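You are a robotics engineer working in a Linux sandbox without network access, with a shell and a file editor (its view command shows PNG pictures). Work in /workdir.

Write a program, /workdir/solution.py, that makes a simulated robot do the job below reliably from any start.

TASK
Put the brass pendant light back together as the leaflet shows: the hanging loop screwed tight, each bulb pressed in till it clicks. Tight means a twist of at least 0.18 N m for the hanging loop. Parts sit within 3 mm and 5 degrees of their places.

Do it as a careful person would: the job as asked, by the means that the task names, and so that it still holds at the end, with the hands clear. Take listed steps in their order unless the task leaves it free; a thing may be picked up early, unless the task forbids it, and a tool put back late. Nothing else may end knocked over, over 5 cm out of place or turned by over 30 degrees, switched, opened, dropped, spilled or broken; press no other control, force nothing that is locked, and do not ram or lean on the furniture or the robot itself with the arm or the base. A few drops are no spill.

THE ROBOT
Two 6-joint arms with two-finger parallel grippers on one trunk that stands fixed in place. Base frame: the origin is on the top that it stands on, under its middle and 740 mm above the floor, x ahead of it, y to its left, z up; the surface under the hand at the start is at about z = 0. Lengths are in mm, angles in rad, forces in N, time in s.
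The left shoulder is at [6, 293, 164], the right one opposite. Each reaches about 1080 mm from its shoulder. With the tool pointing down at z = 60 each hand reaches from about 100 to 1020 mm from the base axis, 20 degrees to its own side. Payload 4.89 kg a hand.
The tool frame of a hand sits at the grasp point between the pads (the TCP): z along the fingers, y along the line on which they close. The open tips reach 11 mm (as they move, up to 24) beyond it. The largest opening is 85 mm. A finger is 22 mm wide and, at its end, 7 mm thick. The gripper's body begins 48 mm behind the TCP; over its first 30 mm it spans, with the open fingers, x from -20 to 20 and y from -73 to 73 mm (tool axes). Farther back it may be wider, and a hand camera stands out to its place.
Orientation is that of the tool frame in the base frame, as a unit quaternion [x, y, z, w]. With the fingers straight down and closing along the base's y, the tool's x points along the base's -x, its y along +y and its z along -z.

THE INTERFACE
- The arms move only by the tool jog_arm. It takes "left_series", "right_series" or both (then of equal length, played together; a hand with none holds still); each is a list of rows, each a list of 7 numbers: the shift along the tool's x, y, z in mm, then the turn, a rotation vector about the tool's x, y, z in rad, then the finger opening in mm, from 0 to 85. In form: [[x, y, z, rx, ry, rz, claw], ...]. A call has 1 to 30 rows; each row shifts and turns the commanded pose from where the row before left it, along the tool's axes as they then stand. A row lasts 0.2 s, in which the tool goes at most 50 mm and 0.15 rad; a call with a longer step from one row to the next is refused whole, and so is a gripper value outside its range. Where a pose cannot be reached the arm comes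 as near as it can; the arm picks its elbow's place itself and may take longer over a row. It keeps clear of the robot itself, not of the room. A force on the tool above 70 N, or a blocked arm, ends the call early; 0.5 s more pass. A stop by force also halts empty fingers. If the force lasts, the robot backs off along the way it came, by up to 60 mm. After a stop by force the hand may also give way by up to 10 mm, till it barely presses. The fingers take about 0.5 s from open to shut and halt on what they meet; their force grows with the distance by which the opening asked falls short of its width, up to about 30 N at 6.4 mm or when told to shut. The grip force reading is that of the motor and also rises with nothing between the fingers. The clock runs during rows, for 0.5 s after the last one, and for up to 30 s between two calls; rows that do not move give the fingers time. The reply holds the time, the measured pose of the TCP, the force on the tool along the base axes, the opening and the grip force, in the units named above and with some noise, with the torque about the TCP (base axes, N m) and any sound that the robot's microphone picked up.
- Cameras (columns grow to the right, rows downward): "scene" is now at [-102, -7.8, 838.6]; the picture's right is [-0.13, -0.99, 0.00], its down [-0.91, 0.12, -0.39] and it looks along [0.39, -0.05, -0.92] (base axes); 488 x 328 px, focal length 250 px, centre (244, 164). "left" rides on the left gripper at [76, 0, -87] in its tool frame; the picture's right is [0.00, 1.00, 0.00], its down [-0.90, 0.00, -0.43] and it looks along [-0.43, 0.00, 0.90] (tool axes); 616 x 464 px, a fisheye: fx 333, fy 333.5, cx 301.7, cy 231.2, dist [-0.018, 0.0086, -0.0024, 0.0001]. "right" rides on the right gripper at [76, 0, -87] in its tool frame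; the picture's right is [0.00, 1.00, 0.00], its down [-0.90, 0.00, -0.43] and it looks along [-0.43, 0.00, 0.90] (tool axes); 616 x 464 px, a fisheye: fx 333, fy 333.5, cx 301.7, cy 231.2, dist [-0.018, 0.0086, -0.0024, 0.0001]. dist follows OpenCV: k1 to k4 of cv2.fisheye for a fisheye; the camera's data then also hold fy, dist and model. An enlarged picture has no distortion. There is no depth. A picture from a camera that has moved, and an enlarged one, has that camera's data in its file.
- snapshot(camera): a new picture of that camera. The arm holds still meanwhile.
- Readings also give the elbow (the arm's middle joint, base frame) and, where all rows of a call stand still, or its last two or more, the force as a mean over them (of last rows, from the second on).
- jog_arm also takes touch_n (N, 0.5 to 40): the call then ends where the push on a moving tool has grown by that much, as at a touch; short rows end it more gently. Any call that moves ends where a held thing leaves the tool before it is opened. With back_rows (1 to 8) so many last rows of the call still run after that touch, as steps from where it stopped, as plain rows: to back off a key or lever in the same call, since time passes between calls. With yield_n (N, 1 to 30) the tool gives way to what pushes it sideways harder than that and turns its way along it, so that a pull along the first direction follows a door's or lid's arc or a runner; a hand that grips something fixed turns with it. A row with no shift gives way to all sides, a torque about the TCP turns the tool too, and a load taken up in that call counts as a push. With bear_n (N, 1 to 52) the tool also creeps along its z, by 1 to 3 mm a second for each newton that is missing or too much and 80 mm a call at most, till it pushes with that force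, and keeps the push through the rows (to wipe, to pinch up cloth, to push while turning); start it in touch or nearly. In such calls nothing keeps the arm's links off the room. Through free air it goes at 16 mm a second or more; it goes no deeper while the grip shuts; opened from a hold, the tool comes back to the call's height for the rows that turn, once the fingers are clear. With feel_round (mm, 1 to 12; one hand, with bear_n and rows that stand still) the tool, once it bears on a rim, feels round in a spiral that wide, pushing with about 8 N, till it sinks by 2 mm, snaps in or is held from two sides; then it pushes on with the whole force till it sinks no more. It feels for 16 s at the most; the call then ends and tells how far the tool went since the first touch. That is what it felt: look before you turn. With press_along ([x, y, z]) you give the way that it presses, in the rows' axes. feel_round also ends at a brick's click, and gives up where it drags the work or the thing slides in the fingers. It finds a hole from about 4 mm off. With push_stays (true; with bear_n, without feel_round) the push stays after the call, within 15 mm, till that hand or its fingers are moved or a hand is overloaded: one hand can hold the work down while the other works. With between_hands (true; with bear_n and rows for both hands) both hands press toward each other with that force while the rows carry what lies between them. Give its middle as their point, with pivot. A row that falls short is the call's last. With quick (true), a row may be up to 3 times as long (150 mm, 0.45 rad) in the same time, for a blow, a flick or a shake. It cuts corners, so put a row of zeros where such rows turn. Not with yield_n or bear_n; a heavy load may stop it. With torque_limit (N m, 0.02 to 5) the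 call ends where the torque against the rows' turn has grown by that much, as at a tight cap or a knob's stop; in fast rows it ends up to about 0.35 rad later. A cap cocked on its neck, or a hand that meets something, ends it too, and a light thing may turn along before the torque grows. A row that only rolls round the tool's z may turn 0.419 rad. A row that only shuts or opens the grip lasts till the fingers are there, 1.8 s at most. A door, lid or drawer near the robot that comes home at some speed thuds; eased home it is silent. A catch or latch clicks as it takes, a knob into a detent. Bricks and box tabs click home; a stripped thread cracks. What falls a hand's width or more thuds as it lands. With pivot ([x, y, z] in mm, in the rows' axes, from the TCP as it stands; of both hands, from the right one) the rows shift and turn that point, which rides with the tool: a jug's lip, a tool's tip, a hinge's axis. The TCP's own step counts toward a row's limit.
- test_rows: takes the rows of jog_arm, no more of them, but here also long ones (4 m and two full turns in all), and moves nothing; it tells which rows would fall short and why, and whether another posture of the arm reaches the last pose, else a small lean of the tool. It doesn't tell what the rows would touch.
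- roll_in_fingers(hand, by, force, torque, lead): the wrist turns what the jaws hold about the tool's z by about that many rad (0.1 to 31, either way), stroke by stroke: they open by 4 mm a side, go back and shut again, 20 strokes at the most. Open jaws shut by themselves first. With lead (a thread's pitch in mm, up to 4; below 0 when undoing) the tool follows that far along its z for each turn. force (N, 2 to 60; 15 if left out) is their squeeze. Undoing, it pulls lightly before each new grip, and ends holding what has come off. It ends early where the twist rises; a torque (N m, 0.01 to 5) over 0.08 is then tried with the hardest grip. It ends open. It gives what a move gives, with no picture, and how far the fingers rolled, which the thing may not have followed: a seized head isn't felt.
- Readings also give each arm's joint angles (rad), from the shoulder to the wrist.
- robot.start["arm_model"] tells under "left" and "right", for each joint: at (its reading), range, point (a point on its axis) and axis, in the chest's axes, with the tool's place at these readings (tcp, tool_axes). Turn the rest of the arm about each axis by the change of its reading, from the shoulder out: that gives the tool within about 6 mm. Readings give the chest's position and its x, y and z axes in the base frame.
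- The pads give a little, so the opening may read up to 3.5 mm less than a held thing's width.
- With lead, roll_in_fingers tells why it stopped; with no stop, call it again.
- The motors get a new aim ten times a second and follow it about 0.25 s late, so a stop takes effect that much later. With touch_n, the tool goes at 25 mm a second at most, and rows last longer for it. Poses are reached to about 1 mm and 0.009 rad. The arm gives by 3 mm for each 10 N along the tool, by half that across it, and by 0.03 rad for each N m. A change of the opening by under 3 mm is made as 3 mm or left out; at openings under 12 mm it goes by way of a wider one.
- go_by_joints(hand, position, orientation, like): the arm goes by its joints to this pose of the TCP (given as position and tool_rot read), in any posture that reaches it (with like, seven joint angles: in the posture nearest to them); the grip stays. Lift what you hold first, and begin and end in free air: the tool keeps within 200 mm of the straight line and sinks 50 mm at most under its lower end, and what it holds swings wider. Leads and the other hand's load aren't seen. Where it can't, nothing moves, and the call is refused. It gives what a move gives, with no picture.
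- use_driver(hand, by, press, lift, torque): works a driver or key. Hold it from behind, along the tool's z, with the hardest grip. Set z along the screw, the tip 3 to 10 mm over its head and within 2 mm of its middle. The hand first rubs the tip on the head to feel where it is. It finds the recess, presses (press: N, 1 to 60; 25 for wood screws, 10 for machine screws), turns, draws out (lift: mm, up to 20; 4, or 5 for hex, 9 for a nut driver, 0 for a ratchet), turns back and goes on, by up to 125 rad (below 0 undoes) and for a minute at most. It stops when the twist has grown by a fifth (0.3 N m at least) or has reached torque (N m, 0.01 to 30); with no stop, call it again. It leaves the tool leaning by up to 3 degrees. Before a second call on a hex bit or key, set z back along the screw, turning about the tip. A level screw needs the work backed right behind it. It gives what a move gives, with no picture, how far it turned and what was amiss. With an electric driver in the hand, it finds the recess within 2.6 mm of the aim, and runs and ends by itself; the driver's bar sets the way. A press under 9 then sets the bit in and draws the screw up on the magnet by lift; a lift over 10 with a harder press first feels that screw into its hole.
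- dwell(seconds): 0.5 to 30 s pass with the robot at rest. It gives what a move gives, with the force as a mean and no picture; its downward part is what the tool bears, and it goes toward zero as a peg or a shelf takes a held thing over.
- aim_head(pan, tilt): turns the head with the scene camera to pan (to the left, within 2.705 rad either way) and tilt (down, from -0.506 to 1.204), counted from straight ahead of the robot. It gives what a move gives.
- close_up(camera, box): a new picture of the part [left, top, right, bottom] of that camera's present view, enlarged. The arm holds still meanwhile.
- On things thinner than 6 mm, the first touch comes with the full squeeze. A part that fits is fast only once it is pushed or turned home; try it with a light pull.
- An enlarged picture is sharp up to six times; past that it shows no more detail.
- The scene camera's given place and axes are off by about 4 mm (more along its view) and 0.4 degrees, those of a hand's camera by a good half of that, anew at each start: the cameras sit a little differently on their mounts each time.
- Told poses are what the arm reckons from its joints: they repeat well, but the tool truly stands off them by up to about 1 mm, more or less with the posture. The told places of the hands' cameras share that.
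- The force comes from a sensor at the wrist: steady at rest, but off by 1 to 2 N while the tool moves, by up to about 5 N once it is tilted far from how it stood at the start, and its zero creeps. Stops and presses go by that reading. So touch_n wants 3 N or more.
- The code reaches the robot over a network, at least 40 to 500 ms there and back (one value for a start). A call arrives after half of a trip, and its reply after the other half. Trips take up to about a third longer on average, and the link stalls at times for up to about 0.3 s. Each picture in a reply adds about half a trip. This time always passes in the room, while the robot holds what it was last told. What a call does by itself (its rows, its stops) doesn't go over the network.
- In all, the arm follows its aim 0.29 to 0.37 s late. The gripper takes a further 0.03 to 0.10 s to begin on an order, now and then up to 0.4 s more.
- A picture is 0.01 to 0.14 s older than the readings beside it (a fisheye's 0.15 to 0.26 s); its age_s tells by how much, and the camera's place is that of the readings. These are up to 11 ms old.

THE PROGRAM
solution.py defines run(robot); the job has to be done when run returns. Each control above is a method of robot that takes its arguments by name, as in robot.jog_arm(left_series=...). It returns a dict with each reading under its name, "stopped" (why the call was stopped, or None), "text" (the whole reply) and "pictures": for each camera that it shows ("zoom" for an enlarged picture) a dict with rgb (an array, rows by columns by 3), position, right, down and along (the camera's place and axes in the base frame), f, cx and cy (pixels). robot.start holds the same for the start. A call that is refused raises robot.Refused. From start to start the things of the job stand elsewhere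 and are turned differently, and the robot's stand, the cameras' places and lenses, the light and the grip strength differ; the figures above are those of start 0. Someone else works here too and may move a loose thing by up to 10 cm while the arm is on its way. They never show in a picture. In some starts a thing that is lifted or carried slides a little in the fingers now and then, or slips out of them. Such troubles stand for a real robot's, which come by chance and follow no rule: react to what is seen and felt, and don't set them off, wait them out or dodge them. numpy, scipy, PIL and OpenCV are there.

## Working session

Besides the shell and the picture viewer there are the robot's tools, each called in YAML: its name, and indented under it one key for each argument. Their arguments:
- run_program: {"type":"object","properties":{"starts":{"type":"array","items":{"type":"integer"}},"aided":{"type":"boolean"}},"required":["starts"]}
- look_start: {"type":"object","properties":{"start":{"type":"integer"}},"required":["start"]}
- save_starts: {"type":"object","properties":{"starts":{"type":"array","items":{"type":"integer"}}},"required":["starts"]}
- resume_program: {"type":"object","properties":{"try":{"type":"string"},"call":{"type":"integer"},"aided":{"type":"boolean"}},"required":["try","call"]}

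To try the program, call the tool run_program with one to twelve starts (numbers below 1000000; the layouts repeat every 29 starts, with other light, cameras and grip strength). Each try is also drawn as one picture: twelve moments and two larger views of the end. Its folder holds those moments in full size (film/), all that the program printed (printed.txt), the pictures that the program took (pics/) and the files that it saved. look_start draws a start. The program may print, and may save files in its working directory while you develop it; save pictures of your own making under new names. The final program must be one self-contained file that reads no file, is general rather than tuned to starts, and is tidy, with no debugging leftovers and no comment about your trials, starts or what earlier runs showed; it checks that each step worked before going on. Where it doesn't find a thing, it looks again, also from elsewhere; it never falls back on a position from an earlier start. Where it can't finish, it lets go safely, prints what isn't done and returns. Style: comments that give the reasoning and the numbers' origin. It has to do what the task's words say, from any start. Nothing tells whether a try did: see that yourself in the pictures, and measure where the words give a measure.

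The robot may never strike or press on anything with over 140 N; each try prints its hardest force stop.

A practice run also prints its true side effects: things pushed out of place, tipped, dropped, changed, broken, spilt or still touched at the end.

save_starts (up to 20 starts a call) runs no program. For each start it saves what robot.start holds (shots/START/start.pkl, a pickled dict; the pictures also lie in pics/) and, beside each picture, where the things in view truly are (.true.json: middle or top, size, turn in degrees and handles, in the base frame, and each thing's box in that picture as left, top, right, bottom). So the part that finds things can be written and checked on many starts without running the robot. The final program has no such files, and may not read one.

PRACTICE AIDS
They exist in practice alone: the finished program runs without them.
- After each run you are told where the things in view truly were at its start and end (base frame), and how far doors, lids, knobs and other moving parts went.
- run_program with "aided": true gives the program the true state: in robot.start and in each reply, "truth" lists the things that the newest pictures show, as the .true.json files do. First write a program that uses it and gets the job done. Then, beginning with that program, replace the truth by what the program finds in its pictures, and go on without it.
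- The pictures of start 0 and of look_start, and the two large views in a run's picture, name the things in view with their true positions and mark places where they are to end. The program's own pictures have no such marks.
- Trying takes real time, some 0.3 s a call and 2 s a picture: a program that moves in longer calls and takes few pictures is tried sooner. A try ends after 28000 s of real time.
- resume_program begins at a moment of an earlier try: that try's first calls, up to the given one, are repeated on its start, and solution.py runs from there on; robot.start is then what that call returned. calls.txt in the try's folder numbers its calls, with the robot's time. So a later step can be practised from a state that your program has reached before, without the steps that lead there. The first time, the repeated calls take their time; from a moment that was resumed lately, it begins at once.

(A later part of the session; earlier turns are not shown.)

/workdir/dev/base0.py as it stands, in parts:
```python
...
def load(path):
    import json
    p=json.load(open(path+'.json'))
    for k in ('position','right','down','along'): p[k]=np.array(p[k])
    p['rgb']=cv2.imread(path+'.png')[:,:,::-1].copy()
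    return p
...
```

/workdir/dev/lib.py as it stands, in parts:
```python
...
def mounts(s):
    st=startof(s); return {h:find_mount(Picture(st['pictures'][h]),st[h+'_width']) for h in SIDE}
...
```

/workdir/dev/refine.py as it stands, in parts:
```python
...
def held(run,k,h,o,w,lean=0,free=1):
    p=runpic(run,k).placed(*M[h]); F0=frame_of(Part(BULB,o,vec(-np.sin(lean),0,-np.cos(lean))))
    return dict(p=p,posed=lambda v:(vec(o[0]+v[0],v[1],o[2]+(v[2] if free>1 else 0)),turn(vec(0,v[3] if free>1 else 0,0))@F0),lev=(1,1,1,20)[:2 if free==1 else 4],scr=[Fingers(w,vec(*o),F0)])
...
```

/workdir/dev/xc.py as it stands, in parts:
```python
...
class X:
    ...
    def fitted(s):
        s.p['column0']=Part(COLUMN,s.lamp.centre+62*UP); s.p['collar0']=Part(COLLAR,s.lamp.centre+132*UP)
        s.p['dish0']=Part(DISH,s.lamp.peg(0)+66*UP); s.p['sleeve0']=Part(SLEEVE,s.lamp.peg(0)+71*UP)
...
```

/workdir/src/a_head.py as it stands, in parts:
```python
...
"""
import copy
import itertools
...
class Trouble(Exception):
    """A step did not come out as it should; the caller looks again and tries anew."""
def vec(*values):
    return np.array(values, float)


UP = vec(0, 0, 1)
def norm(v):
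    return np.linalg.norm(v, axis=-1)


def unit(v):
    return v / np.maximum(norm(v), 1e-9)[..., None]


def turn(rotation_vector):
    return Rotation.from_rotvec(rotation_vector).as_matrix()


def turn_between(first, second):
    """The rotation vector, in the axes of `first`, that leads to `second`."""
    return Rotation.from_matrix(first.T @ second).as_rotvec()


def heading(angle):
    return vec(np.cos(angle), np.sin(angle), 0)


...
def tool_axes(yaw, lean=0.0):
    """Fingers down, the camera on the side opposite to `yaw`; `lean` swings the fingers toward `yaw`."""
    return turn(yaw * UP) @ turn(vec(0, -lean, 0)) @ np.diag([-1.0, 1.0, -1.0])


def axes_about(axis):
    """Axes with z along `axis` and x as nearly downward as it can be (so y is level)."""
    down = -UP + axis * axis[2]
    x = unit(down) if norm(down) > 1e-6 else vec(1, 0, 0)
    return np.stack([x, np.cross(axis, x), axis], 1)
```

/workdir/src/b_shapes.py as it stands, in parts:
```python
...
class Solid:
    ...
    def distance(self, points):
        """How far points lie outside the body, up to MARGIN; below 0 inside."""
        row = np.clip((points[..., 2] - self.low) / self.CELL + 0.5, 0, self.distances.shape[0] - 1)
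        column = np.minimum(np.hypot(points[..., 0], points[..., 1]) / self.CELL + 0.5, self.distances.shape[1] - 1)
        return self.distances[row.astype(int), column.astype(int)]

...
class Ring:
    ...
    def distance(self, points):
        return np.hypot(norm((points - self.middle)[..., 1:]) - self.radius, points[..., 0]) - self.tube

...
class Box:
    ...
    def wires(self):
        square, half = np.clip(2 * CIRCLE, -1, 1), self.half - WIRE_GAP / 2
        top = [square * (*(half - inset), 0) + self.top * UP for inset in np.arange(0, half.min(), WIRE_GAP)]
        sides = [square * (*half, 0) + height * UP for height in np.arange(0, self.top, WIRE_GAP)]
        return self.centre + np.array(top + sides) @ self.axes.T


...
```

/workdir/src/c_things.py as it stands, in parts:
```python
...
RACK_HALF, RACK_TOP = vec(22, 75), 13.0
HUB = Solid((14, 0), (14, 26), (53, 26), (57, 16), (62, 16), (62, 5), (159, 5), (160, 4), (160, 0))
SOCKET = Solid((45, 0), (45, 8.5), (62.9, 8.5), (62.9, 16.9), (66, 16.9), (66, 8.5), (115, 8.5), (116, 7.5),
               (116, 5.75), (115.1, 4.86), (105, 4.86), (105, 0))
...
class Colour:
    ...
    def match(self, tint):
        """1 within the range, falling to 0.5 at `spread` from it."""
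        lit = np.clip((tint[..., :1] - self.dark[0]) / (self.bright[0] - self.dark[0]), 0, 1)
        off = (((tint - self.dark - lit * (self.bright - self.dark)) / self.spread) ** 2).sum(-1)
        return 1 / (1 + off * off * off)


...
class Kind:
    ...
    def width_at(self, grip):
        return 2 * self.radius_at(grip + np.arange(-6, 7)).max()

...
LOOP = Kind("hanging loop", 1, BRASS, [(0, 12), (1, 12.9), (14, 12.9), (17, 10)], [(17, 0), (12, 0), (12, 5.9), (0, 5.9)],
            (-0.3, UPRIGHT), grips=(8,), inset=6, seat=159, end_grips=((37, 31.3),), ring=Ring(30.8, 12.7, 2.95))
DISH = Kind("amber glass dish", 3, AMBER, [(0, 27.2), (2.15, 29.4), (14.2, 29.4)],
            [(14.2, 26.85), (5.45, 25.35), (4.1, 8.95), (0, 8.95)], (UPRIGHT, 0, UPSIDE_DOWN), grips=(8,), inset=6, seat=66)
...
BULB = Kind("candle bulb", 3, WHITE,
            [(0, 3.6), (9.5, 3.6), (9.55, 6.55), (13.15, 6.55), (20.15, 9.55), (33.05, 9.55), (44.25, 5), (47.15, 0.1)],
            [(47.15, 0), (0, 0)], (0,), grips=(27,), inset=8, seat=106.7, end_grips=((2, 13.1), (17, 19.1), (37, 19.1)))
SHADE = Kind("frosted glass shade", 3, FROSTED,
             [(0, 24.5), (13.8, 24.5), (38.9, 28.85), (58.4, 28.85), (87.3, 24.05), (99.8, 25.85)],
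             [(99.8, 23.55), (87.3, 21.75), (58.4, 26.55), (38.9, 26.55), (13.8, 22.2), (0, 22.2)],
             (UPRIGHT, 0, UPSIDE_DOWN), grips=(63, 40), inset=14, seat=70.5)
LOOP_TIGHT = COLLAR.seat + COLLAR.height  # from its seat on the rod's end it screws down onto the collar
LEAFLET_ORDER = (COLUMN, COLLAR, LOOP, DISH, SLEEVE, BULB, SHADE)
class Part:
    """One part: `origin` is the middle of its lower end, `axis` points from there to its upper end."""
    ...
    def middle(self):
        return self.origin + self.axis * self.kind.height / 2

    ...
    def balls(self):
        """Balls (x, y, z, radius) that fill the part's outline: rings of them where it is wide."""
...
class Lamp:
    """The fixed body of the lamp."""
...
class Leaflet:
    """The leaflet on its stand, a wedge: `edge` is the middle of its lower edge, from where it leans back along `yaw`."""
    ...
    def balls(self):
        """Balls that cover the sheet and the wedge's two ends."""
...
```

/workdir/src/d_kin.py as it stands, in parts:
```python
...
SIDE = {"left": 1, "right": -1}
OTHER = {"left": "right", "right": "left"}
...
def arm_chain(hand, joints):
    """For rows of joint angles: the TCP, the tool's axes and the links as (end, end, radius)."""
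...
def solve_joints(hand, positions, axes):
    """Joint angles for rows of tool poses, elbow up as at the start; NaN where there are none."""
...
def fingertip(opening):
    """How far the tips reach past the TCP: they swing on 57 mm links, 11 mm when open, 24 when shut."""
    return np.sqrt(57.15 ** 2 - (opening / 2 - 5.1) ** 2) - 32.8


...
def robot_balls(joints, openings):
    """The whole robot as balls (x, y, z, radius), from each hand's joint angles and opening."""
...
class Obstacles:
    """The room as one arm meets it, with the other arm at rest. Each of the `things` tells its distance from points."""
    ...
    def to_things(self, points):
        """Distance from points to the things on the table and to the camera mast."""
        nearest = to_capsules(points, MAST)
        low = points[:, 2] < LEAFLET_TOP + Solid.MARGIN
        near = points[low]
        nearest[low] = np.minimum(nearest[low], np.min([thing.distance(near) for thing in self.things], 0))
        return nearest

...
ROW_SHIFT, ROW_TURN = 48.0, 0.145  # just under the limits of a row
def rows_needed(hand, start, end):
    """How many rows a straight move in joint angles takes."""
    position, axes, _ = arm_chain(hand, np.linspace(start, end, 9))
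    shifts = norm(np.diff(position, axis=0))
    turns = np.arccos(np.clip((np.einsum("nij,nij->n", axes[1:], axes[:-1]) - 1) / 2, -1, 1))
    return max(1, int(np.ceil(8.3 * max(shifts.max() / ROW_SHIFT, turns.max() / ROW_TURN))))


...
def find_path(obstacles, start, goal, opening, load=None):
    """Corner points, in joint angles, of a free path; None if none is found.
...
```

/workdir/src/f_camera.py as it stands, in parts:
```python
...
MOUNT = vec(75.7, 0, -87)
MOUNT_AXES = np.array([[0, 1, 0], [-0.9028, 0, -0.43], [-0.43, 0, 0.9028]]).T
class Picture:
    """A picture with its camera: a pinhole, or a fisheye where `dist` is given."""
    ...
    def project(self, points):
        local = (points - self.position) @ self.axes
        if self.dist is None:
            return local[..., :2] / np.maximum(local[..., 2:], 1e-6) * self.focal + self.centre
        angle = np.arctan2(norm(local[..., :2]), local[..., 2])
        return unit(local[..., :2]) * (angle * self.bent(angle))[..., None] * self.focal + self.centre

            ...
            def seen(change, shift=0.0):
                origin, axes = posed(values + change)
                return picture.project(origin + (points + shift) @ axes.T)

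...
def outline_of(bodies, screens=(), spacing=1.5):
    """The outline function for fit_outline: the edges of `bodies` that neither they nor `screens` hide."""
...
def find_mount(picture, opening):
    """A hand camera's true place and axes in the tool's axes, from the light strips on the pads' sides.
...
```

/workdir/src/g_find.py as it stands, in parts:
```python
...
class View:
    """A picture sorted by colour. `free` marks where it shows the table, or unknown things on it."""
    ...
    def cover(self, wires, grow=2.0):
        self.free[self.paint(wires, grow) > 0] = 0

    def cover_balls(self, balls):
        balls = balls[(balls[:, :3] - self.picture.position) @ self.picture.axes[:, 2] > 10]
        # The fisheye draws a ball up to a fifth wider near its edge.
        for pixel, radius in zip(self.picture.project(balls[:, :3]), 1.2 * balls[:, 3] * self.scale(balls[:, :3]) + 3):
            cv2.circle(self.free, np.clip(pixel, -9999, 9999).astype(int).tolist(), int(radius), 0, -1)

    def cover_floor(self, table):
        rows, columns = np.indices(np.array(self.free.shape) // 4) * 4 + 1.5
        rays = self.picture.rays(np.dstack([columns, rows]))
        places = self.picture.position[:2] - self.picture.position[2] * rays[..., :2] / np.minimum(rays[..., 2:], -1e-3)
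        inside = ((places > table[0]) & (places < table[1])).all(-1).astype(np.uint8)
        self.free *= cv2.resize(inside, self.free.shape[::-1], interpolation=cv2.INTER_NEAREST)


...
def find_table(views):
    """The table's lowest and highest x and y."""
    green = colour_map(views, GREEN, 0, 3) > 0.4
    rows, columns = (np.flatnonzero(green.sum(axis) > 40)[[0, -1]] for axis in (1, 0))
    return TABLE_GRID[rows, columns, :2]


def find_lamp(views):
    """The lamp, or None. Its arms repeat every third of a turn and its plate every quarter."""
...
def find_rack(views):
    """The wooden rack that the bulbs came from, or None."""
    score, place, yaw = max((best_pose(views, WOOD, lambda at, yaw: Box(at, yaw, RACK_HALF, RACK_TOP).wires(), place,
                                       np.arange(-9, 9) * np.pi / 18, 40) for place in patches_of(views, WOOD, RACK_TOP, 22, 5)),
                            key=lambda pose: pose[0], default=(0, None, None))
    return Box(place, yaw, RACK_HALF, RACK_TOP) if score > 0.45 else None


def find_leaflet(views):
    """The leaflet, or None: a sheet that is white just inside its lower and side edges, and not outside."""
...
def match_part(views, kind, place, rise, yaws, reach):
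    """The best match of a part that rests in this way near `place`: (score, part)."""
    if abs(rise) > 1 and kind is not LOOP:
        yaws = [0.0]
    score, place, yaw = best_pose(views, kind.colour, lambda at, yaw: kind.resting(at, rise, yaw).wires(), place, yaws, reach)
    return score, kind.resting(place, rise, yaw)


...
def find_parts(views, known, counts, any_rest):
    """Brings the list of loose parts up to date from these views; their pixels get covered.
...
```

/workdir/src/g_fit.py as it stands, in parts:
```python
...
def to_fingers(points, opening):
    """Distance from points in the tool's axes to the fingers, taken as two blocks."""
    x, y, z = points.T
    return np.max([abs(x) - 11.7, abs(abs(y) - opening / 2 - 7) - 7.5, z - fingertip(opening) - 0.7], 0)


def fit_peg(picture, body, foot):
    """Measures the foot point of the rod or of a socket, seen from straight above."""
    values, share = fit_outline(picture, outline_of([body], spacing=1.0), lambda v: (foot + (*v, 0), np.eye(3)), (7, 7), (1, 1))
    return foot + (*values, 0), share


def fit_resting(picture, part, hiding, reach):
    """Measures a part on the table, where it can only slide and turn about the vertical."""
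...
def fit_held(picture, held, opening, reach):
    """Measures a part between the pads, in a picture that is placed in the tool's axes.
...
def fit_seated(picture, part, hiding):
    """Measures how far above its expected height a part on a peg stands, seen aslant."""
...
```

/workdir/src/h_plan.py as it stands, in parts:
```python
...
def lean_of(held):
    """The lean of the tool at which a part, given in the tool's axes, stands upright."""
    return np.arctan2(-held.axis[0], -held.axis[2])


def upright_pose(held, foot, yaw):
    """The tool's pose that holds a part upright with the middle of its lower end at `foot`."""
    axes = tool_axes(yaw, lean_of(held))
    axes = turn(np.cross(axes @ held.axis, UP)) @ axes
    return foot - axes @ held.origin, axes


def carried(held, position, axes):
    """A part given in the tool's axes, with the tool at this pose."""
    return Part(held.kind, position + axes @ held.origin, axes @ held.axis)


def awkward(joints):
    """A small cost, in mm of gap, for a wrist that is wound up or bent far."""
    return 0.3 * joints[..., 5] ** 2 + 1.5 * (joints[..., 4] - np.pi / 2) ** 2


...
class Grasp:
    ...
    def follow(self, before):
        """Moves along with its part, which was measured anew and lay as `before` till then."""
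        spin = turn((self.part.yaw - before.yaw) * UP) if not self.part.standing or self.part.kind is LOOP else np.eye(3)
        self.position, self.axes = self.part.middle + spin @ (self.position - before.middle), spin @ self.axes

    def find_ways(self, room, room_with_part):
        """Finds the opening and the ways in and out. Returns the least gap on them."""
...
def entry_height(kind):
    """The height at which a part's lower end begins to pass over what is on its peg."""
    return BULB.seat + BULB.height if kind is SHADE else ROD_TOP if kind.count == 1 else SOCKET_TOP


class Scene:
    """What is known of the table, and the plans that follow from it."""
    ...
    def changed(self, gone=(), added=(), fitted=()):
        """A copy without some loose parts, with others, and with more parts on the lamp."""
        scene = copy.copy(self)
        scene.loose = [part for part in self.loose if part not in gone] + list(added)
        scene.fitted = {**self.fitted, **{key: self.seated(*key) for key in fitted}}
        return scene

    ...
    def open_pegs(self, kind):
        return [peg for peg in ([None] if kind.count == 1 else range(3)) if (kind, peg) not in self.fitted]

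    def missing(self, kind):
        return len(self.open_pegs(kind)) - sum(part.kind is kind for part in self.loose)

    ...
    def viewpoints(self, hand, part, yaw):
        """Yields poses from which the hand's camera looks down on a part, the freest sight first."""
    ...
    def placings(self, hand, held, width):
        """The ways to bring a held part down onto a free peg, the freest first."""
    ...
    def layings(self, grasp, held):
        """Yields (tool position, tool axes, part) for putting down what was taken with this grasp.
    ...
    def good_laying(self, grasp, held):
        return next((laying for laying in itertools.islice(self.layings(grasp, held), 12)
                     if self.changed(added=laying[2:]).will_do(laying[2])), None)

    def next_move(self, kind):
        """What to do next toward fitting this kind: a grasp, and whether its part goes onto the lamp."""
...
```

```bash
cd /workdir
cat > src/e_arm.py <<'E'
class Arm:
    """One arm: turns poses into rows, and keeps track of the commanded pose that rows start from."""

    def __init__(self, robot, hand, readings):
        self.robot, self.hand, self.readings = robot, hand, readings
        self.position, self.axes = self.measured
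        self.opening = float(np.clip(self.read("width"), 0, 85))
        self.sounds = []

    def read(self, name):
        return np.array(self.readings[f"{self.hand}_{name}"], float)

    @property
    def measured(self):
        return self.read("position"), Rotation.from_quat(self.read("tool_rot")).as_matrix()

    @property
    def joints(self):
        return np.delete(self.read("joint angles"), 2)

    def line(self, position, axes=None, step=ROW_SHIFT, start=None):
        """Poses, one for each row, straight to this pose from `start` or the commanded pose."""
        first, first_axes = start or (self.position, self.axes)
        rotation = np.zeros(3) if axes is None else turn_between(first_axes, axes)
        count = int(np.ceil(max(norm(position - first) / step, norm(rotation) / ROW_TURN, 1e-6)))
        return [(first + (position - first) * share, first_axes @ turn(rotation * share))
                for share in np.arange(1, count + 1) / count]

    def through(self, places, axes=None, step=ROW_SHIFT):
        """Poses, one for each row, from place to place."""
        poses = self.stay()
        for place in places:
            poses += self.line(place, axes, step, poses[-1])
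        return poses[1:]

    def along(self, corners, goal):
        """Poses, one for each row, along a path in joint angles and on to the exact pose `goal`."""
        poses = self.stay()
        for first, second in zip(corners, corners[1:]):
            position, axes, _ = arm_chain(self.hand, np.linspace(first, second, rows_needed(self.hand, first, second) + 1)[1:])
            poses += zip(position, axes)
        poses[-1] = goal
        return [pose for before, after in zip(poses, poses[1:]) for pose in self.line(*after, step=49.5, start=before)]

    def stay(self, rows=1):
        return [(self.position, self.axes)] * rows

    def rows(self, poses, openings):
        before = self.stay() + list(poses[:-1])
        return [[*map(float, axes.T @ (pose[0] - position)), *map(float, turn_between(axes, pose[1])), float(opening)]
                for (position, axes), pose, opening in zip(before, poses, openings)]

    def can_reach(self, poses):
        """Asks the robot whether it would follow these poses (thinned out to the rows of one call)."""
        poses = [poses[i] for i in np.unique(np.linspace(0, len(poses) - 1, 30).round().astype(int))]
        try:
            reply = self.robot.test_rows(**{f"{self.hand}_series": self.rows(poses, [self.opening] * len(poses))})
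        except self.robot.Refused:
            return False
        return "fall short" not in reply["text"]

    def call(self, control, **arguments):
        """Runs one of the robot's controls and notes its readings and sounds."""
        try:
            reply = getattr(self.robot, control)(**arguments)
        except self.robot.Refused as refusal:
            raise Trouble(f"the robot refused a move: {refusal}") from refusal
        self.readings.update(reply)
        self.sounds += re.findall(r"heard: (.*)", reply["text"])
        return reply

    def play(self, poses, opening=None, **options):
        """Runs one row for each pose. Returns why the robot stopped early, or None.

        opening: one value for all rows or one for each. Raises Trouble if a pose was out of reach.
        """
        openings = np.broadcast_to(self.opening if opening is None else opening, len(poses))
        for first in range(0, len(poses), 30):
            some = slice(first, first + 30)
            reply = self.call("jog_arm", **{f"{self.hand}_series": self.rows(poses[some], openings[some])}, **options)
            self.position, self.axes = poses[some][-1]
            self.opening = float(openings[some][-1])
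            if reply["stopped"] or "bear_n" in options or "out of reach" in reply["text"]:
                self.position, self.axes = self.measured
            if reply["stopped"]:
                return reply["stopped"]
            if "out of reach" in reply["text"]:
                raise Trouble(f"the {self.hand} hand cannot reach a pose")
        return None

    def glide(self, poses, opening=None):
        """A move through free air, where any stop is trouble."""
        stopped = self.play(poses, opening)
        if stopped:
            raise Trouble(f"the {self.hand} hand was {stopped}")
        # Rounded readings let the reckoned command drift. The arm itself rests within 0.5 mm and
        # 0.009 rad of the command, so only a part of the difference is taken over.
        position, axes = self.measured
        self.position = self.position + 0.5 * (position - self.position)
        self.axes = self.axes @ turn(0.15 * turn_between(self.axes, axes))

    def grip(self, opening):
        """Moves the fingers and gives them the time to get there."""
        self.play(self.stay(3), opening)
        return float(self.read("width"))

    def back_along(self, poses):
        """Goes back to the first of these poses, from whichever of them it has come to."""
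        reached = int(np.argmin([norm(position - self.position) for position, _ in poses]))
        self.play(self.through([position for position, _ in poses[:reached + 1:3][::-1]], poses[0][1]))


E
cat > src/i_eyes.py <<'E'
# ----------------------------------------------------------------------------------------------
# The robot: moving through free air, and looking
# ----------------------------------------------------------------------------------------------

# (x, y to the hand's own side, yaw, lean) of the TCP, 410 mm up. With the first three each hand
# covers its half of the table; the others look again from elsewhere.
SURVEY = (((560, 270, 0, -0.35), (400, 90, 0, -0.35), (170, 170, 0, -0.25)),
          ((640, 480, 0, -0.1), (620, 60, 0, -0.1), (260, 0, -0.8, -0.3), (150, 620, 1.2, -0.3)))


class Observer:
    """Moves the arms about and keeps the scene up to date from what their cameras see."""

    def __init__(self, robot):
        self.robot, self.readings = robot, dict(robot.start)
        self.arms = {hand: Arm(robot, hand, self.readings) for hand in SIDE}
        self.lenses = {hand: Picture(robot.start["pictures"][hand]) for hand in SIDE}
        self.mounts = {hand: (MOUNT, MOUNT_AXES) for hand in SIDE}
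        self.scene = None
        self.pegs = {}  # (hand, peg) -> its foot point as that hand sees it

    def room(self, hand):
        other = self.arms[OTHER[hand]].joints
        return self.scene.room(hand, other) if self.scene else Obstacles(hand, other, [])

    def travel(self, hand, position, axes, opening=None, held=None, then=()):
        """Goes to a pose, high over the loose parts. Returns False, unmoved, if there is no way.

        held: the part in the fingers; then: further poses that must be within reach from there
        """
        arm, room = self.arms[hand], self.room(hand)
        room.level = SHADE.height
        opening = arm.opening if opening is None else opening
        narrow = min(opening, arm.opening)
        goal = solve_joints(hand, position, axes)[0]
        if np.isnan(goal).any():
            return False
        path = find_path(room, arm.joints, goal, float(arm.read("width")) if held else narrow, held and held.balls())
        poses = path and arm.along(path, (position, axes))
        if not poses or not arm.can_reach(poses + list(then)):
            return False
        # The fingers open only once the hand is there; two still rows let it settle for a picture.
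        arm.glide(poses + poses[-1:] * 2, [narrow] * (len(poses) - 1) + [opening] * 3)
        return True

    def park(self, hand):
        """Puts a hand high up on its own side, out of the other's way."""
        if norm(self.arms[hand].position - PARKED[hand][0]) > 20 and not self.travel(hand, *PARKED[hand], 85):
            raise Trouble(f"the {hand} hand finds no way back")

    def placed(self, hand, picture, position):
        """A hand camera's picture, put at the camera's true place."""
        axes = picture.axes @ MOUNT_AXES.T
        return picture.placed(position + axes @ self.mounts[hand][0], axes @ self.mounts[hand][1])

    def snapshot(self, hand):
        """The raw picture with where the hand and the whole robot were."""
        picture = Picture(self.robot.snapshot(camera=hand)["pictures"][hand])
        joints = {side: arm.joints for side, arm in self.arms.items()}
        openings = {side: float(np.clip(arm.read("width"), 0, 85)) for side, arm in self.arms.items()}
        return hand, picture, self.arms[hand].read("position"), robot_balls(joints, openings)

    def close_up(self, hand, parts):
        """An enlarged picture of some parts (or any points), with 10 mm to spare round them."""
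        position, axes = self.arms[hand].measured
        points = np.vstack([part.wires().reshape(-1, 3) if isinstance(part, Part) else part for part in parts])
        camera = self.lenses[hand].placed(position + axes @ self.mounts[hand][0], axes @ self.mounts[hand][1])
        box = camera.box(points, 10 * camera.focal[0] / norm(points[0] - camera.position))
        return self.placed(hand, Picture(self.robot.close_up(camera=hand, box=box)["pictures"]["zoom"]), position)

    def views(self, shots):
        """The snapshots that show the table, sorted by colour."""
        views = []
        for hand, picture, position, robot in shots:
            with contextlib.suppress(Trouble):
                views.append(View(self.placed(hand, picture, position), robot))
        return views

    def calibrate(self, shots):
        """Each camera sits a little off its told place; its own pictures of the open pads tell by how much."""
        for hand in SIDE:
            found = []
            for picture in [self.lenses[hand]] + [shot[1] for shot in shots if shot[0] == hand]:
                with contextlib.suppress(Trouble):
                    found.append(find_mount(picture, 85))
            if found:
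                places, axes = zip(*found)
                self.mounts[hand] = np.mean(places, 0), Rotation.from_matrix(axes).mean().as_matrix()

    def fly_over(self, places):
        shots = []
        for hand, side in SIDE.items():
            self.park(OTHER[hand])
            for x, y, yaw, lean in places:
                if self.travel(hand, vec(x, side * y, 410), tool_axes(side * yaw, lean), 85):
                    shots.append(self.snapshot(hand))
        return shots

    def cover_known(self, view):
        """Masks all in a view that is neither bare table nor a loose part, but for the rack."""
        view.cover_floor(self.scene.table)
        if self.scene.leaflet:
            view.cover_balls(self.scene.leaflet.balls())
        for thing in [self.scene.lamp, *self.scene.fitted.values()]:
            view.cover(thing.wires())

    def find_scene(self, shots):
        """The table and what stands fixed on it, or None without the lamp."""
        views = self.views(shots)
        table, leaflet = find_table(views), find_leaflet(views)
        for view in views:
            view.cover_floor(table)
            if leaflet:
                view.cover_balls(leaflet.balls())
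        lamp = find_lamp(views)
        return lamp and Scene(table, lamp, leaflet, None)

    def update(self, shots, whole=False, any_rest=False):
        """Brings the loose parts up to date; the rack too if the `whole` table is in the pictures."""
        scene, views = self.scene, self.views(shots)
        for view in views:
            self.cover_known(view)
        if whole:
            scene.rack = find_rack(views) or scene.rack
        for view in views if scene.rack else ():
            view.cover(scene.rack.wires())
        scene.loose = find_parts(views, scene.loose, {kind: len(scene.open_pegs(kind)) for kind in LEAFLET_ORDER}, any_rest)

    def survey(self):
        """Looks over the whole table, and again from elsewhere as long as something is missing."""
        shots = []
        for places in SURVEY:
            shots += self.fly_over(places)
            if self.scene is None:
                self.calibrate(shots)
                self.scene = self.find_scene(shots)
            for any_rest in (False, True) if self.scene else ():
                self.update(shots, whole=True, any_rest=any_rest)
                if not any(map(self.scene.missing, LEAFLET_ORDER)):
                    return
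        if self.scene is None:
            raise Trouble("the lamp was not found")

    def measure_pegs(self):
        """Each hand measures the rod and the sockets from straight above, where errors of height do not tell."""
        lamp = self.scene.lamp
        for hand in ("right", "left"):
            self.park(OTHER[hand])
            for peg in (0, 1, 2, None):
                foot, body = lamp.peg(peg), HUB if peg is None else SOCKET
                for axes in (tool_axes(yaw, -0.2) for yaw in (0, -0.8, 0.8, -1.6, 1.6)):
                    position = foot + 310 * UP - axes @ self.mounts[hand][0]
                    if self.travel(hand, position, axes, 85):
                        found, share = fit_peg(self.close_up(hand, [foot + 60 * UP + 30 * CIRCLE]), body, foot)
                        if share > CLEAR_SHARE:
                            self.pegs[hand, peg] = found
                            break
        if len({peg for _, peg in self.pegs}) < 2:
            raise Trouble("the lamp's rod and sockets were not seen clearly")
        values = least_squares(lambda v: np.ravel([Lamp(v, v[2]).peg(peg) - found for (_, peg), found in self.pegs.items()]),
                               [*lamp.centre[:2], lamp.yaw], loss="soft_l1").x
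        self.scene.lamp = Lamp(values, values[2])
        # The two hands differ by a millimetre or so; a measurement that strays farther is a false one.
        self.pegs = {key: found for key, found in self.pegs.items() if norm(found - self.scene.lamp.peg(key[1])) < 2.5}

    def peg(self, hand, peg):
        return self.pegs.get((hand, peg), self.scene.lamp.peg(peg))

    def measure(self, picture, part, reach):
        """Corrects a loose part's pose from an enlarged picture. Returns whether it was seen."""
        found, share = fit_resting(picture, part, self.scene.changed(gone=[part]).room("left").to_things, reach)
        if share > CLEAR_SHARE:
            part.origin, part.axis = found.origin, found.axis
        return share > CLEAR_SHARE

    def inspect(self, hand, part, yaw=0.0):
        """Looks down on a part, to see that it is still there and to measure it and its neighbours."""
        self.park(OTHER[hand])
        looks = 0
        for pose in self.scene.viewpoints(hand, part, yaw):
            if looks == 3 or not self.travel(hand, *pose, 85):
                continue
            looks += 1
            shots = [self.snapshot(hand)]
            self.update(shots)
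            if part not in self.scene.loose:
                raise Trouble(f"the {part.kind.name} has been moved")
            near = [other for other in self.scene.loose if other is not part and other.distance(part.middle[None])[0] < 65]
            if not part.standing:
                self.find_ends(shots, part, near)
            picture = self.close_up(hand, [part, *near])
            if self.measure(picture, part, 7):
                for other in near:
                    self.measure(picture, other, 5)
                return
        if looks:
            self.scene.loose.remove(part)
        raise Trouble(f"the {part.kind.name} was not seen clearly")

    def find_ends(self, shots, part, near):
        """Matches a lying part anew in a close picture, which tells its two ends apart better than the survey."""
        for view in self.views(shots):
            self.cover_known(view)
            for other in near:
                view.cover(other.wires())
            score, found = match_part([view], part.kind, part.middle, part.rise, part.yaw + np.arange(16) * np.pi / 8, 8)
            if score > 0.42:
                part.origin, part.axis = found.origin, found.axis


E
cat > src/j_job.py <<'E'
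# ----------------------------------------------------------------------------------------------
# The job
# ----------------------------------------------------------------------------------------------

LIGHT_TOUCH = 5.0   # the force reading is off by 1 to 2 N while the tool moves
FIRM_TOUCH = 12.0   # enough for a peg's chamfer to guide a part that is 2 mm off
SIDE_GIVE = 0.15    # mm that the arm gives for each newton across the tool
THREAD_LEAD = 1.5   # mm a turn, as on an M10 rod
TIGHT_TWIST = 0.32  # N m: the 0.18 that is asked for, with room for the error of the reading


class Job(Observer):
    """Takes the parts one by one and fits them."""

    def __init__(self, robot):
        super().__init__(robot)
        self.grasp = self.held = None  # how the part in the fingers was taken, and how it lies in the tool's axes

    def holds(self):
        """Whether the fingers are still shut on something as wide as their part."""
        return abs(self.arms[self.grasp.hand].read("width") - self.grasp.width + 0.5) < 3

    def take(self, grasp):
        """Looks at a loose part from close by, and picks it up."""
        part, hand, before = grasp.part, grasp.hand, copy.copy(grasp.part)
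        self.inspect(hand, part, np.arctan2(-grasp.axes[0, 1], grasp.axes[1, 1]))
        grasp.follow(before)
        if grasp.find_ways(self.scene.changed(gone=[part]).room(hand), self.scene.room(hand)) < TIGHT_GAP:
            raise Trouble(f"the {part.kind.name} has to be taken in another way")
        self.reach(grasp)
        self.lift()

    def reach(self, grasp):
        """Brings the open fingers round a part, feeling for anything in their way, and shuts them."""
        arm, part = self.arms[grasp.hand], grasp.part
        leg, top = grasp.position + np.array(grasp.way_in.corners)
        poses = arm.line(leg, step=5, start=(top, grasp.axes))
        poses += arm.line(grasp.position, step=4, start=poses[-1])
        attempt = grasp.hand, grasp.position, grasp.axes
        if not self.travel(grasp.hand, top, grasp.axes, grasp.opening, then=poses[3::4] + poses[-1:]):
            self.scene.failed.append(attempt)
            raise Trouble(f"the hand cannot get to the {part.kind.name} in this way")
        try:
            # Within 2 mm of the goal it is only the table that the fingertips have met.
            if arm.play(poses + poses[-1:], touch_n=LIGHT_TOUCH) and norm(arm.position - grasp.position) > 2:
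                self.scene.failed.append(attempt)
                raise Trouble(f"the hand met something on its way to the {part.kind.name}")
            self.check_between(grasp)
            self.grasp = grasp
            arm.grip(0)
            if not self.holds():
                self.scene.failed.append(attempt)
                arm.grip(grasp.opening)
                raise Trouble(f"the fingers did not get hold of the {part.kind.name}")
        except Trouble:
            arm.back_along(poses)
            raise
        # The pads have drawn the part into their middle plane, as planned.
        position, axes = arm.measured
        planned = carried(grasp.held, grasp.position, grasp.axes)
        self.held = Part(part.kind, (planned.origin - position) @ axes, planned.axis @ axes * (1, 1, 1))
        self.held.origin[1], self.held.axis[1] = grasp.held.origin[1], grasp.held.axis[1]
        self.scene.loose = [other for other in self.scene.loose if other is not part]

    def check_between(self, grasp):
        """A last look before the fingers shut, in case the part was moved while the hand came down."""
        part, (position, axes) = grasp.part, self.arms[grasp.hand].measured
        room = self.scene.changed(gone=[part]).room(grasp.hand)

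        def hiding(points):
            return np.minimum(room.to_things(points), to_fingers((points - position) @ axes, grasp.opening))

        found, share = fit_resting(self.close_up(grasp.hand, [part]), part, hiding, 4)
        if share < 0.6 * CLEAR_SHARE:
            raise Trouble(f"the {part.kind.name} is not between the fingers")

    def lift(self):
        grasp, arm = self.grasp, self.arms[self.grasp.hand]
        leg, top = arm.position + np.array(grasp.way_out.corners)
        poses = arm.through([leg, leg + 25 * UP], step=5)
        if arm.play(poses, touch_n=FIRM_TOUCH) and self.holds():
            self.scene.failed.append((grasp.hand, grasp.position, grasp.axes))
            arm.back_along([(grasp.position, grasp.axes)] + poses)
            self.let_go(grasp.way_in, grasp.opening)
            self.scene.loose.append(grasp.part)
            raise Trouble(f"the {grasp.part.kind.name} caught on something as it was lifted")
        arm.glide(arm.line(top, step=30))
        self.check_hold()

    def check_hold(self):
        if not self.holds():
            raise Trouble(f"the {self.held.kind.name} slipped out of the fingers")

    def look_in_hand(self):
        """Measures how the part lies between the pads now. Returns how far its ends have moved."""
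        hand, arm, before = self.grasp.hand, self.arms[self.grasp.hand], self.held
        self.check_hold()
        picture = self.close_up(hand, [carried(before, *arm.measured)]).placed(*self.mounts[hand])
        (near, near_share), (far, far_share) = (fit_held(picture, before, self.grasp.width, reach) for reach in (4, 12))
        found, share = (far, far_share) if far_share > near_share + 0.06 else (near, near_share)
        if share < CLEAR_SHARE:
            raise Trouble(f"the {before.kind.name} is not seen clearly between the fingers")
        self.held = found
        return max(norm(found.origin - before.origin), norm(found.middle - before.middle))

    def let_go(self, way, opening):
        """Opens the fingers and leaves along this way."""
        arm = self.arms[self.grasp.hand]
        arm.grip(opening)
        self.held = None
        poses = arm.through(arm.position + np.array(way.corners), step=20)
        arm.glide(poses + poses[-1:] * 2)

    def put_down(self):
        """Sets the part in the fingers down on the table, if possible where it is easy to fit from."""
        grasp, arm = self.grasp, self.arms[self.grasp.hand]
        if abs(self.held.axis[1]) + abs(self.held.origin[1]) < 0.1:
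            with contextlib.suppress(Trouble):
                self.look_in_hand()
        self.check_hold()
        for _ in range(6):
            laying = self.scene.good_laying(grasp, self.held) or next(self.scene.layings(grasp, self.held), None)
            if laying is None:
                break
            position, axes, laid = laying
            if self.travel(grasp.hand, position + (TRAVEL_HEIGHT + 5) * UP, axes, held=self.held, then=[(position, axes)]):
                poses = arm.through([position + 12 * UP], step=5)
                poses += arm.line(position - 8 * UP, step=2, start=poses[-1])
                if arm.play(poses, touch_n=LIGHT_TOUCH) and arm.position[2] > position[2] + 12 and self.holds():
                    arm.back_along(poses)
                else:
                    self.check_hold()
                    self.scene.loose.append(laid)
                    self.let_go(Way(self.room(grasp.hand), position, axes, grasp.width + RELEASE), grasp.width + RELEASE)
                    return
            self.scene.failed.append((grasp.hand, position, axes))
        raise Trouble(f"no place was found to put the {self.held.kind.name} down")

    def line_up(self):
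        """Holds the part upright just over a free peg. Returns the placing."""
        hand, arm, kind, placing = self.grasp.hand, self.arms[self.grasp.hand], self.held.kind, None
        for _ in range(8):
            options = self.scene.placings(hand, self.held, self.grasp.width)
            if not options:
                break
            # After a slide in the fingers the hand stays where it is, if that still has room.
            placing = next((p for p in options if placing and (p.peg, p.yaw) == (placing.peg, placing.yaw)), options[0])
            foot = self.peg(hand, placing.peg) + (entry_height(kind) + HOVER) * UP
            seated = upright_pose(self.held, self.peg(hand, placing.peg) + kind.seat * UP, placing.yaw)
            if not self.travel(hand, *upright_pose(self.held, foot, placing.yaw), held=self.held, then=[seated]):
                self.scene.failed.append((hand, *seated))
            elif self.look_in_hand() < 3:
                position, axes = upright_pose(self.held, foot - (HOVER - 6) * UP, placing.yaw)
                arm.glide(arm.line(position, axes) + [(position, axes)] * 2)
                # What the arm still lacks of the pose is made up for, at the part's lower end.
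                miss = (foot - carried(self.held, *arm.measured).origin) * (1, 1, 0)
                if norm(miss) > 0.5:
                    arm.play(arm.line(arm.position + miss) * 2)
                return placing
        raise Trouble(f"no way was found to bring the {kind.name} over its place")

    def foot_height(self):
        return carried(self.held, *self.arms[self.grasp.hand].measured).origin[2]

    def lower(self):
        """Lowers the part till it meets its seat. Where it meets the peg's end instead, it feels for the hole."""
        arm, kind = self.arms[self.grasp.hand], self.held.kind
        free, entry = arm.read("contact_force"), DISH.seat + DISH.height if kind is SHADE else entry_height(kind)
        for _ in range(6):
            left = self.foot_height() - kind.seat
            poses = arm.through([arm.position - max(left - 5, 0) * UP], step=4)
            poses += arm.line(arm.position - (left + 3) * UP, step=2, start=poses[-1])
            stopped = arm.play(poses, touch_n=FIRM_TOUCH)
            self.check_hold()
            if not stopped or self.foot_height() < kind.seat + 2.5:
                return
            if self.foot_height() > entry - 4:
                arm.play(arm.stay(3), bear_n=10, feel_round=5, press_along=(-UP @ arm.axes).tolist())
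            else:
                # On the peg it only binds, so the hand gives way to the push from the side.
                arm.play(arm.line(arm.position + SIDE_GIVE * (arm.read("contact_force") - free) * (1, 1, 0)) * 2)
        raise Trouble(f"the {kind.name} does not go down onto its seat")

    def press_in(self):
        """Presses a bulb down, a little harder each time, till it clicks; push fits take 30 N at most."""
        arm = self.arms[self.grasp.hand]
        for _ in range(10):
            if any("snap" in sound or "click" in sound for sound in arm.sounds):
                return
            if arm.read("contact_force")[2] > 36 or arm.play(arm.line(arm.position - 1.5 * UP) * 3):
                break
        raise Trouble("the bulb did not click")

    def fit(self):
        """Brings the part in the fingers onto a peg and lets go of it there."""
        hand, arm, kind = self.grasp.hand, self.arms[self.grasp.hand], self.held.kind
        placing = self.line_up()
        hover, arm.sounds = arm.position + HOVER * UP, []
        try:
            self.lower()
            if kind is BULB:
                self.press_in()
        except Trouble:
            arm.play(arm.line(hover, step=5), touch_n=2 * FIRM_TOUCH)
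            raise
        # The push is taken off first, or the hand would dip as it opens.
        arm.play(arm.line(arm.measured[0]))
        part = Part(kind, self.peg(hand, placing.peg) + kind.seat * UP, unit(UP + 1e-4 * heading(placing.yaw)))
        self.let_go(placing.way_off, self.grasp.width + RELEASE)
        height = self.height_on_peg(hand, part)
        if height is None:
            raise Trouble(f"the {kind.name} is not seen on its peg")
        self.scene.fitted[kind, placing.peg] = part

    def height_on_peg(self, hand, part):
        """How far a part on a peg stands above where it should, or None if it is not seen there."""
        arm, room = self.arms[hand], self.scene.changed().room(hand)
        position, axes = arm.measured

        def hiding(points):
            return np.minimum(room.to_things(points), to_fingers((points - position) @ axes, arm.opening))

        height, share = fit_seated(self.close_up(hand, [part, part.middle[None] + 15 * UP]), part, hiding)
        return height if share > 0.6 * CLEAR_SHARE else None

    def tighten(self):
        """Takes the hanging loop from above and screws it down till the twist says that it is tight."""
        loop = self.scene.fitted[LOOP, None]
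        options = [(hand, tool_axes(loop.yaw + side * np.pi / 2)) for hand in SIDE for side in (-1, 1)]
        place = loop.origin + (3 + fingertip(LOOP.width_at(8))) * UP
        for hand, axes in sorted(options, key=lambda o: np.nan_to_num(awkward(solve_joints(o[0], place, o[1]))[0], nan=99)):
            self.park(OTHER[hand])
            position = self.peg(hand, None) + place[2] * UP
            if self.travel(hand, position + 65 * UP, axes, 50, then=[(position, axes)]):
                break
        else:
            raise Trouble("neither hand gets over the hanging loop")
        arm = self.arms[hand]
        try:
            if arm.play(arm.line(position, step=5), touch_n=LIGHT_TOUCH):
                raise Trouble("the hand met something on its way to the hanging loop")
            if abs(arm.grip(0) - LOOP.width_at(8)) > 3:
                raise Trouble("the fingers did not get hold of the hanging loop")
            # The 7 mm down to the collar are 4.7 turns, or 29 rad.
            for _ in range(4):
                reply = arm.call("roll_in_fingers", hand=hand, by=16, force=25, torque=TIGHT_TWIST, lead=THREAD_LEAD)
                arm.position, arm.axes = arm.measured
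                if "torque asked for" in (reply["stopped"] or ""):
                    break
            else:
                raise Trouble("the hanging loop does not get tight")
        finally:
            arm.grip(50)
            arm.glide(arm.line(position + 65 * UP, step=20) + [(position + 65 * UP, arm.axes)] * 2)
        loop.origin[2] = LOOP_TIGHT

    def recover(self):
        """After trouble: sets down what is still held, and finds what has gone astray."""
        if self.held and self.holds():
            self.put_down()
        self.held = None
        if any(map(self.scene.missing, LEAFLET_ORDER)):
            self.survey()

    def step(self, kind):
        if kind is LOOP and not self.scene.open_pegs(LOOP):
            return self.tighten()
        if not any(part.kind is kind for part in self.scene.loose):
            raise Trouble(f"a {kind.name} was not found")
        grasp, onto_lamp = self.scene.next_move(kind)
        self.take(grasp)
        return self.fit() if onto_lamp else self.put_down()

    def done(self, kind):
        return not self.scene.open_pegs(kind) and (kind is not LOOP or self.scene.fitted[LOOP, None].origin[2] == LOOP_TIGHT)

    def work(self):
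        self.survey()
        self.measure_pegs()
        for kind in LEAFLET_ORDER:
            troubles = 0
            while not self.done(kind):
                try:
                    self.step(kind)
                except Trouble as trouble:
                    troubles += 1
                    if troubles > 8:
                        raise
                    print(f"Trying again: {trouble}.")
                    self.recover()


def run(robot):
    job = Job(robot)
    try:
        job.work()
    except Trouble as trouble:
        print(f"Stopped: {trouble}.")
    for hand in SIDE:
        job.park(hand)
E
sed -i 's/^import copy/import contextlib\nimport copy/' src/a_head.py
cat dev/mk.sh; python3 -c "
import pickle; s=pickle.load(open('shots/3/start.pkl','rb')); print(s.keys())"; head -c 900 shots/3/pics/000_scene.true.json 2>/dev/null || ls shots/3 shots/3/pics
```

```text
#!/bin/bash
# mk.sh [dev files]: src + dev files -> solution.py
cd /workdir/dev; cat /workdir/src/[a-x]_*.py "$@" > /workdir/solution.py; python3 -m py_compile /workdir/solution.py; date
dict_keys(['stopped', 'text', 'time_s', 'left_position', 'left_tool_rot', 'left_contact_force', 'left_moment', 'left_width', 'left_grasp_force', 'left_joint angles', 'left_elbow', 'right_position', 'right_tool_rot', 'right_contact_force', 'right_moment', 'right_width', 'right_grasp_force', 'right_joint angles', 'right_elbow', 'chest position', 'chest axes', 'head pan, tilt', 'pictures', 'arm_model'])
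{"time_s": 0.0, "things": [{"name": "amber glass dish", "centre": [299.0, 422.0, 7.0], "size": [58.0, 58.0, 14.0], "yaw": 152.0, "tilt": 0, "foot_top_z": [0.0, 14.0], "box": [148, 146, 155, 156]}, {"name": "candle sleeve", "centre": [229.0, 291.0, 22.0], "size": [24.0, 24.0, 44.0], "yaw": 32.0, "tilt": 0, "foot_top_z": [0.0, 45.0], "box": [171, 166, 179, 177]}, {"name": "frosted glass shade", "centre": [415.0, 22.0, 50.0], "size": [58.0, 58.0, 100.0], "yaw": -159.0, "tilt": 0, "foot_top_z": [0.0, 100.0], "box": [246, 119, 261, 144]}, {"name": "amber glass dish", "centre": [169.0, 105.0, 7.0], "size": [58.0, 58.0, 14.0], "yaw": -180.0, "tilt": 0, "foot_top_z": [0.0, 14.0], "box": [215, 186, 231, 203]}, {"name": "candle sleeve", "centre": [344.0, 215.0, 22.0], "size": [24.0, 24.0, 44.0], "yaw": -4.0, "tilt": 0, "foot_top_z": [0.0, 45.0], "box": [197, 141, 205, 152]}, {"name": "frosted glas
```

```bash
cd /workdir
cat > dev/spy.py <<'E'

# ---- development only ----
import time as _time, pickle as _pickle, traceback as _tb
np.set_printoptions(precision=1, suppress=True, linewidth=200)
_LOG=open('log.txt','w'); _S=dict(n=0,t=0,truth=[],job=None,states={},pics=[])
def _log(*a): print(f"{_S['n']:4d} {_S['t']:6.1f}",*a,file=_LOG,flush=True)
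def _short(k): return k.name.split()[-1]
class _Spy:
    def __init__(s,robot): s.r=robot; s.start=robot.start; s.Refused=robot.Refused
    def __getattr__(s,name):
        def call(**k):
            _S['n']+=1
            try: r=getattr(s.r,name)(**k)
            except s.r.Refused as e: _log('REFUSED',name,e); raise
            _S['t']=r.get('time_s',_S['t'])
            if r.get('truth') and name in('snapshot','close_up'): _S['truth']=r['truth']
            extra=[l[:170] for l in r['text'].split('\n') if not re.match(r'(left|right)[_ ](?!hand)|time_s|chest|head |stopped in',l)]
            h=k.get('hand') or ('left' if 'left_series' in k else 'right')
            if name=='test_rows':
                if 'fall short' in r['text']: _log('   test_rows',r['text'][:300].replace('\n',' '))
            elif name in('jog_arm','roll_in_fingers') and (r['stopped'] or extra or len(k)>1):
                _log('     ',name[:4],h[0],{a:b for a,b in k.items() if 'series' not in a and a not in('press_along','hand')},'at',np.array(r[h+'_position']),'F',np.array(r[h+'_contact_force']),'w',r[h+'_width'],'|',(r['stopped'] or '')[:90].replace('the force on the tool changed by as much as was asked','TOUCH'),extra)
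            return r
        return call
def _true(part):
    c=[t for t in _S['truth'] if t['name']==part.kind.name]
    if not c: return ''
    t=min(c,key=lambda t:norm(vec(*t['centre'])-part.middle)); return f"true-est {vec(*t['centre'])-part.middle} tilt {t.get('tilt')} yaw {t.get('yaw')}"
def _overlay(name,picture,bodies,origin,axes):
    im=np.clip(picture.rgb[:,:,::-1],0,255).astype(np.uint8).copy()
    P,_=outline_of(bodies,spacing=2.5)((picture.position-origin)@axes)
    for u,v in np.clip(picture.project(origin+P@axes.T),-999,9999): cv2.circle(im,(int(u*16),int(v*16)),18,(0,0,255),-1,cv2.LINE_AA,4)
    cv2.putText(im,f"{_S['n']} {name}",(4,26),0,.9,(0,255,255),2); cv2.imwrite(f"o{_S['n']:04d}_{name.split()[0]}.jpg",im,[1,80])
def _wrapf(name,after):
    f=globals()[name]
    def g(*a,**k):
        r=f(*a,**k); after(r,*a,**k); return r
    globals()[name]=g
def _a(r,pic,body,foot): _log('   peg',r[0],'moved',r[0]-foot,f'{r[1]:.2f}'); _overlay(f'peg {r[1]:.2f}',pic,[body],r[0],np.eye(3))
_wrapf('fit_peg',_a)
def _a(r,pic,part,hid,reach):
    _log('   rest',_short(part.kind),r[0].middle,'moved',r[0].middle-part.middle,f'yaw {np.degrees(r[0].yaw):.0f} ({np.degrees(r[0].yaw-part.yaw):.0f}) share {r[1]:.2f} reach {reach}',_true(r[0]))
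    if reach!=5: _overlay(f'rest {r[1]:.2f}',pic,part.kind.bodies,r[0].origin,axes_about(r[0].axis))
_wrapf('fit_resting',_a)
def _a(r,pic,held,w,reach):
    j=_S['job']; _log('   held',_short(held.kind),'moved',r[0].origin-held.origin,f'lean {np.degrees(lean_of(r[0])):.1f} ({np.degrees(lean_of(r[0])-lean_of(held)):.1f}) share {r[1]:.2f} reach {reach}',_true(carried(r[0],*j.arms[j.grasp.hand].measured)))
    if reach<5:
        l=unit(np.cross(vec(0,1,0),r[0].axis)); _overlay(f'held {r[1]:.2f}',pic,held.kind.bodies,r[0].origin,np.stack([l,np.cross(r[0].axis,l),r[0].axis],1))
_wrapf('fit_held',_a)
def _a(r,pic,part,hid): _log('   seat',_short(part.kind),f'{r[0]:.1f} share {r[1]:.2f}',_true(part)); _overlay(f'seat {r[0]:.1f} {r[1]:.2f}',pic,part.kind.bodies,part.origin+r[0]*UP,axes_about(part.axis))
_wrapf('fit_seated',_a)
def _dump(j):
    sc=j.scene; P=lambda p:(p.kind.name,p.origin.tolist(),p.axis.tolist(),p.ready)
    d=dict(table=sc.table.tolist(),lamp=(sc.lamp.centre.tolist(),float(sc.lamp.yaw)),leaflet=sc.leaflet and (sc.leaflet.edge.tolist(),float(np.arctan2(sc.leaflet.axes[1,0],sc.leaflet.axes[0,0]))),
        rack=sc.rack and (sc.rack.centre.tolist(),float(np.arctan2(sc.rack.axes[1,0],sc.rack.axes[0,0]))),loose=[P(p) for p in sc.loose],fitted=[(k[1],P(p)) for k,p in sc.fitted.items()],
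        pegs=[(k,v.tolist()) for k,v in j.pegs.items()],mounts={h:(m[0].tolist(),m[1].tolist()) for h,m in j.mounts.items()},openings={h:a.opening for h,a in j.arms.items()},
        lenses={h:(l.focal.tolist(),l.centre.tolist(),list(l.dist)) for h,l in j.lenses.items()})
    _S['states'][_S['n']]=d; _pickle.dump(_S['states'],open('states.pkl','wb'))
def _load(j,d):
    K={k.name:k for k in LEAFLET_ORDER}
    def P(t): p=Part(K[t[0]],t[1],t[2]); p.ready=t[3]; return p
    sc=j.scene=Scene(np.array(d['table']),Lamp(*d['lamp']),d['leaflet'] and Leaflet(np.array(d['leaflet'][0]),d['leaflet'][1]),d['rack'] and Box(np.array(d['rack'][0]),d['rack'][1],RACK_HALF,RACK_TOP))
    sc.loose=[P(t) for t in d['loose']]; sc.fitted={(K[t[0]],g):P(t) for g,t in d['fitted']}
    j.pegs={tuple(k):np.array(v) for k,v in d['pegs']}; j.mounts={h:tuple(map(np.array,m)) for h,m in d['mounts'].items()}
    for h,a in j.arms.items(): a.opening=d['openings'][h]
def _wrapm(cls,name,before=None,after=None):
    f=getattr(cls,name)
    def g(s,*a,**k):
        t=_time.process_time()
        if before: before(s,*a,**k)
        try: r=f(s,*a,**k)
        except Trouble as e:
            if not getattr(e,'told',0): _log('TROUBLE in',name,':',e); e.told=1
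            raise
        if after: after(s,r,_time.process_time()-t,*a,**k)
        return r
    setattr(cls,name,g)
_wrapm(Job,'step',lambda s,k:(_log('STEP',_short(k)),_dump(s)))
_wrapm(Job,'recover',lambda s:_log('RECOVER'))
_wrapm(Job,'put_down',lambda s:_log('  put_down'),lambda s,r,t:_log('  laid',s.scene.loose[-1].middle,f'rise {s.scene.loose[-1].rise:.2f}'))
_wrapm(Job,'lower',None,lambda s,r,t:_log(f'  lowered to {s.foot_height()-s.held.kind.seat:.1f}'))
_wrapm(Job,'line_up',None,lambda s,r,t:_log(f'  lined up peg {r.peg} yaw {np.degrees(r.yaw):.0f} gap {r.gap:.1f} miss',(carried(s.held,*s.arms[s.grasp.hand].measured).origin-s.peg(s.grasp.hand,r.peg))[:2]))
_wrapm(Job,'reach',None,lambda s,r,t,g:_log(f"  gripped w {s.arms[g.hand].read('width')} ({g.width:.1f}) gap {g.gap:.1f}"))
_wrapm(Scene,'next_move',None,lambda s,r,t,k:_log(f"  plan {_short(r[0].part.kind)} at {r[0].part.middle} {r[0].hand} {'fit' if r[1] else 'SHIFT'} lean {np.degrees(lean_of(r[0].held)):.0f} tilt {np.degrees(np.arccos(min(1,-r[0].axes[2,2]))):.0f} w {r[0].width:.0f} gap {r[0].gap:.1f} merit {r[0].merit:.1f} ({t:.0f}s)"))
_wrapm(Observer,'survey',lambda s:_log('SURVEY'),lambda s,r,t:_log('  lamp',s.scene.lamp.centre,round(s.scene.lamp.yaw,3),'missing',[_short(k) for k in LEAFLET_ORDER if s.scene.missing(k)],'rack',s.scene.rack and s.scene.rack.centre,'leaflet',s.scene.leaflet and s.scene.leaflet.edge,f'({t:.0f}s)',[f'{_short(p.kind)}{p.middle[:2].round()}' for p in s.scene.loose]))
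def _a(s,*a,**k): _S['before']=list(s.scene.loose)
def _b(s,r,t,*a,**k):
    if _S['before'] and set(_S['before'])!=set(s.scene.loose): _log('  CHANGE gone',[f'{_short(p.kind)}{p.middle.round()}' for p in _S['before'] if p not in s.scene.loose],'new',[f'{_short(p.kind)}{p.middle.round()} r{p.rise:.1f} {_true(p)}' for p in s.scene.loose if p not in _S['before']])
_wrapm(Observer,'update',_a,_b)
_wrapm(Observer,'travel',None,lambda s,r,t,h,p,*a,**k:r or _log('   no travel',h,p))
_init=Job.__init__
def _newinit(s,robot):
    d=globals().get('STATE')
    if d: robot.start=dict(robot.start,pictures={h:dict(rgb=np.zeros((464,616,3)),position=[0,0,0],right=[1,0,0],down=[0,1,0],along=[0,0,1],f=l[0][0],fy=l[0][1],cx=l[1][0],cy=l[1][1],dist=l[2]) for h,l in d['lenses'].items()})
    _init(s,robot); _S['job']=s
    if d:
        _load(s,d); _S['n']=STATE_CALL
        def first(): s.survey=lambda *a:Job.survey(s,*a)
        s.survey=first; s.measure_pegs=lambda:None
Job.__init__=_newinit
_run=run
def run(robot):
    try: globals().get('experiment',_run)(_Spy(robot))
    except Exception: _log(_tb.format_exc()); raise
    _log('END',f'cpu {_time.process_time():.0f}')
E
dev/mk.sh spy.py
```

```text
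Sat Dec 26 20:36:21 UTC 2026
```

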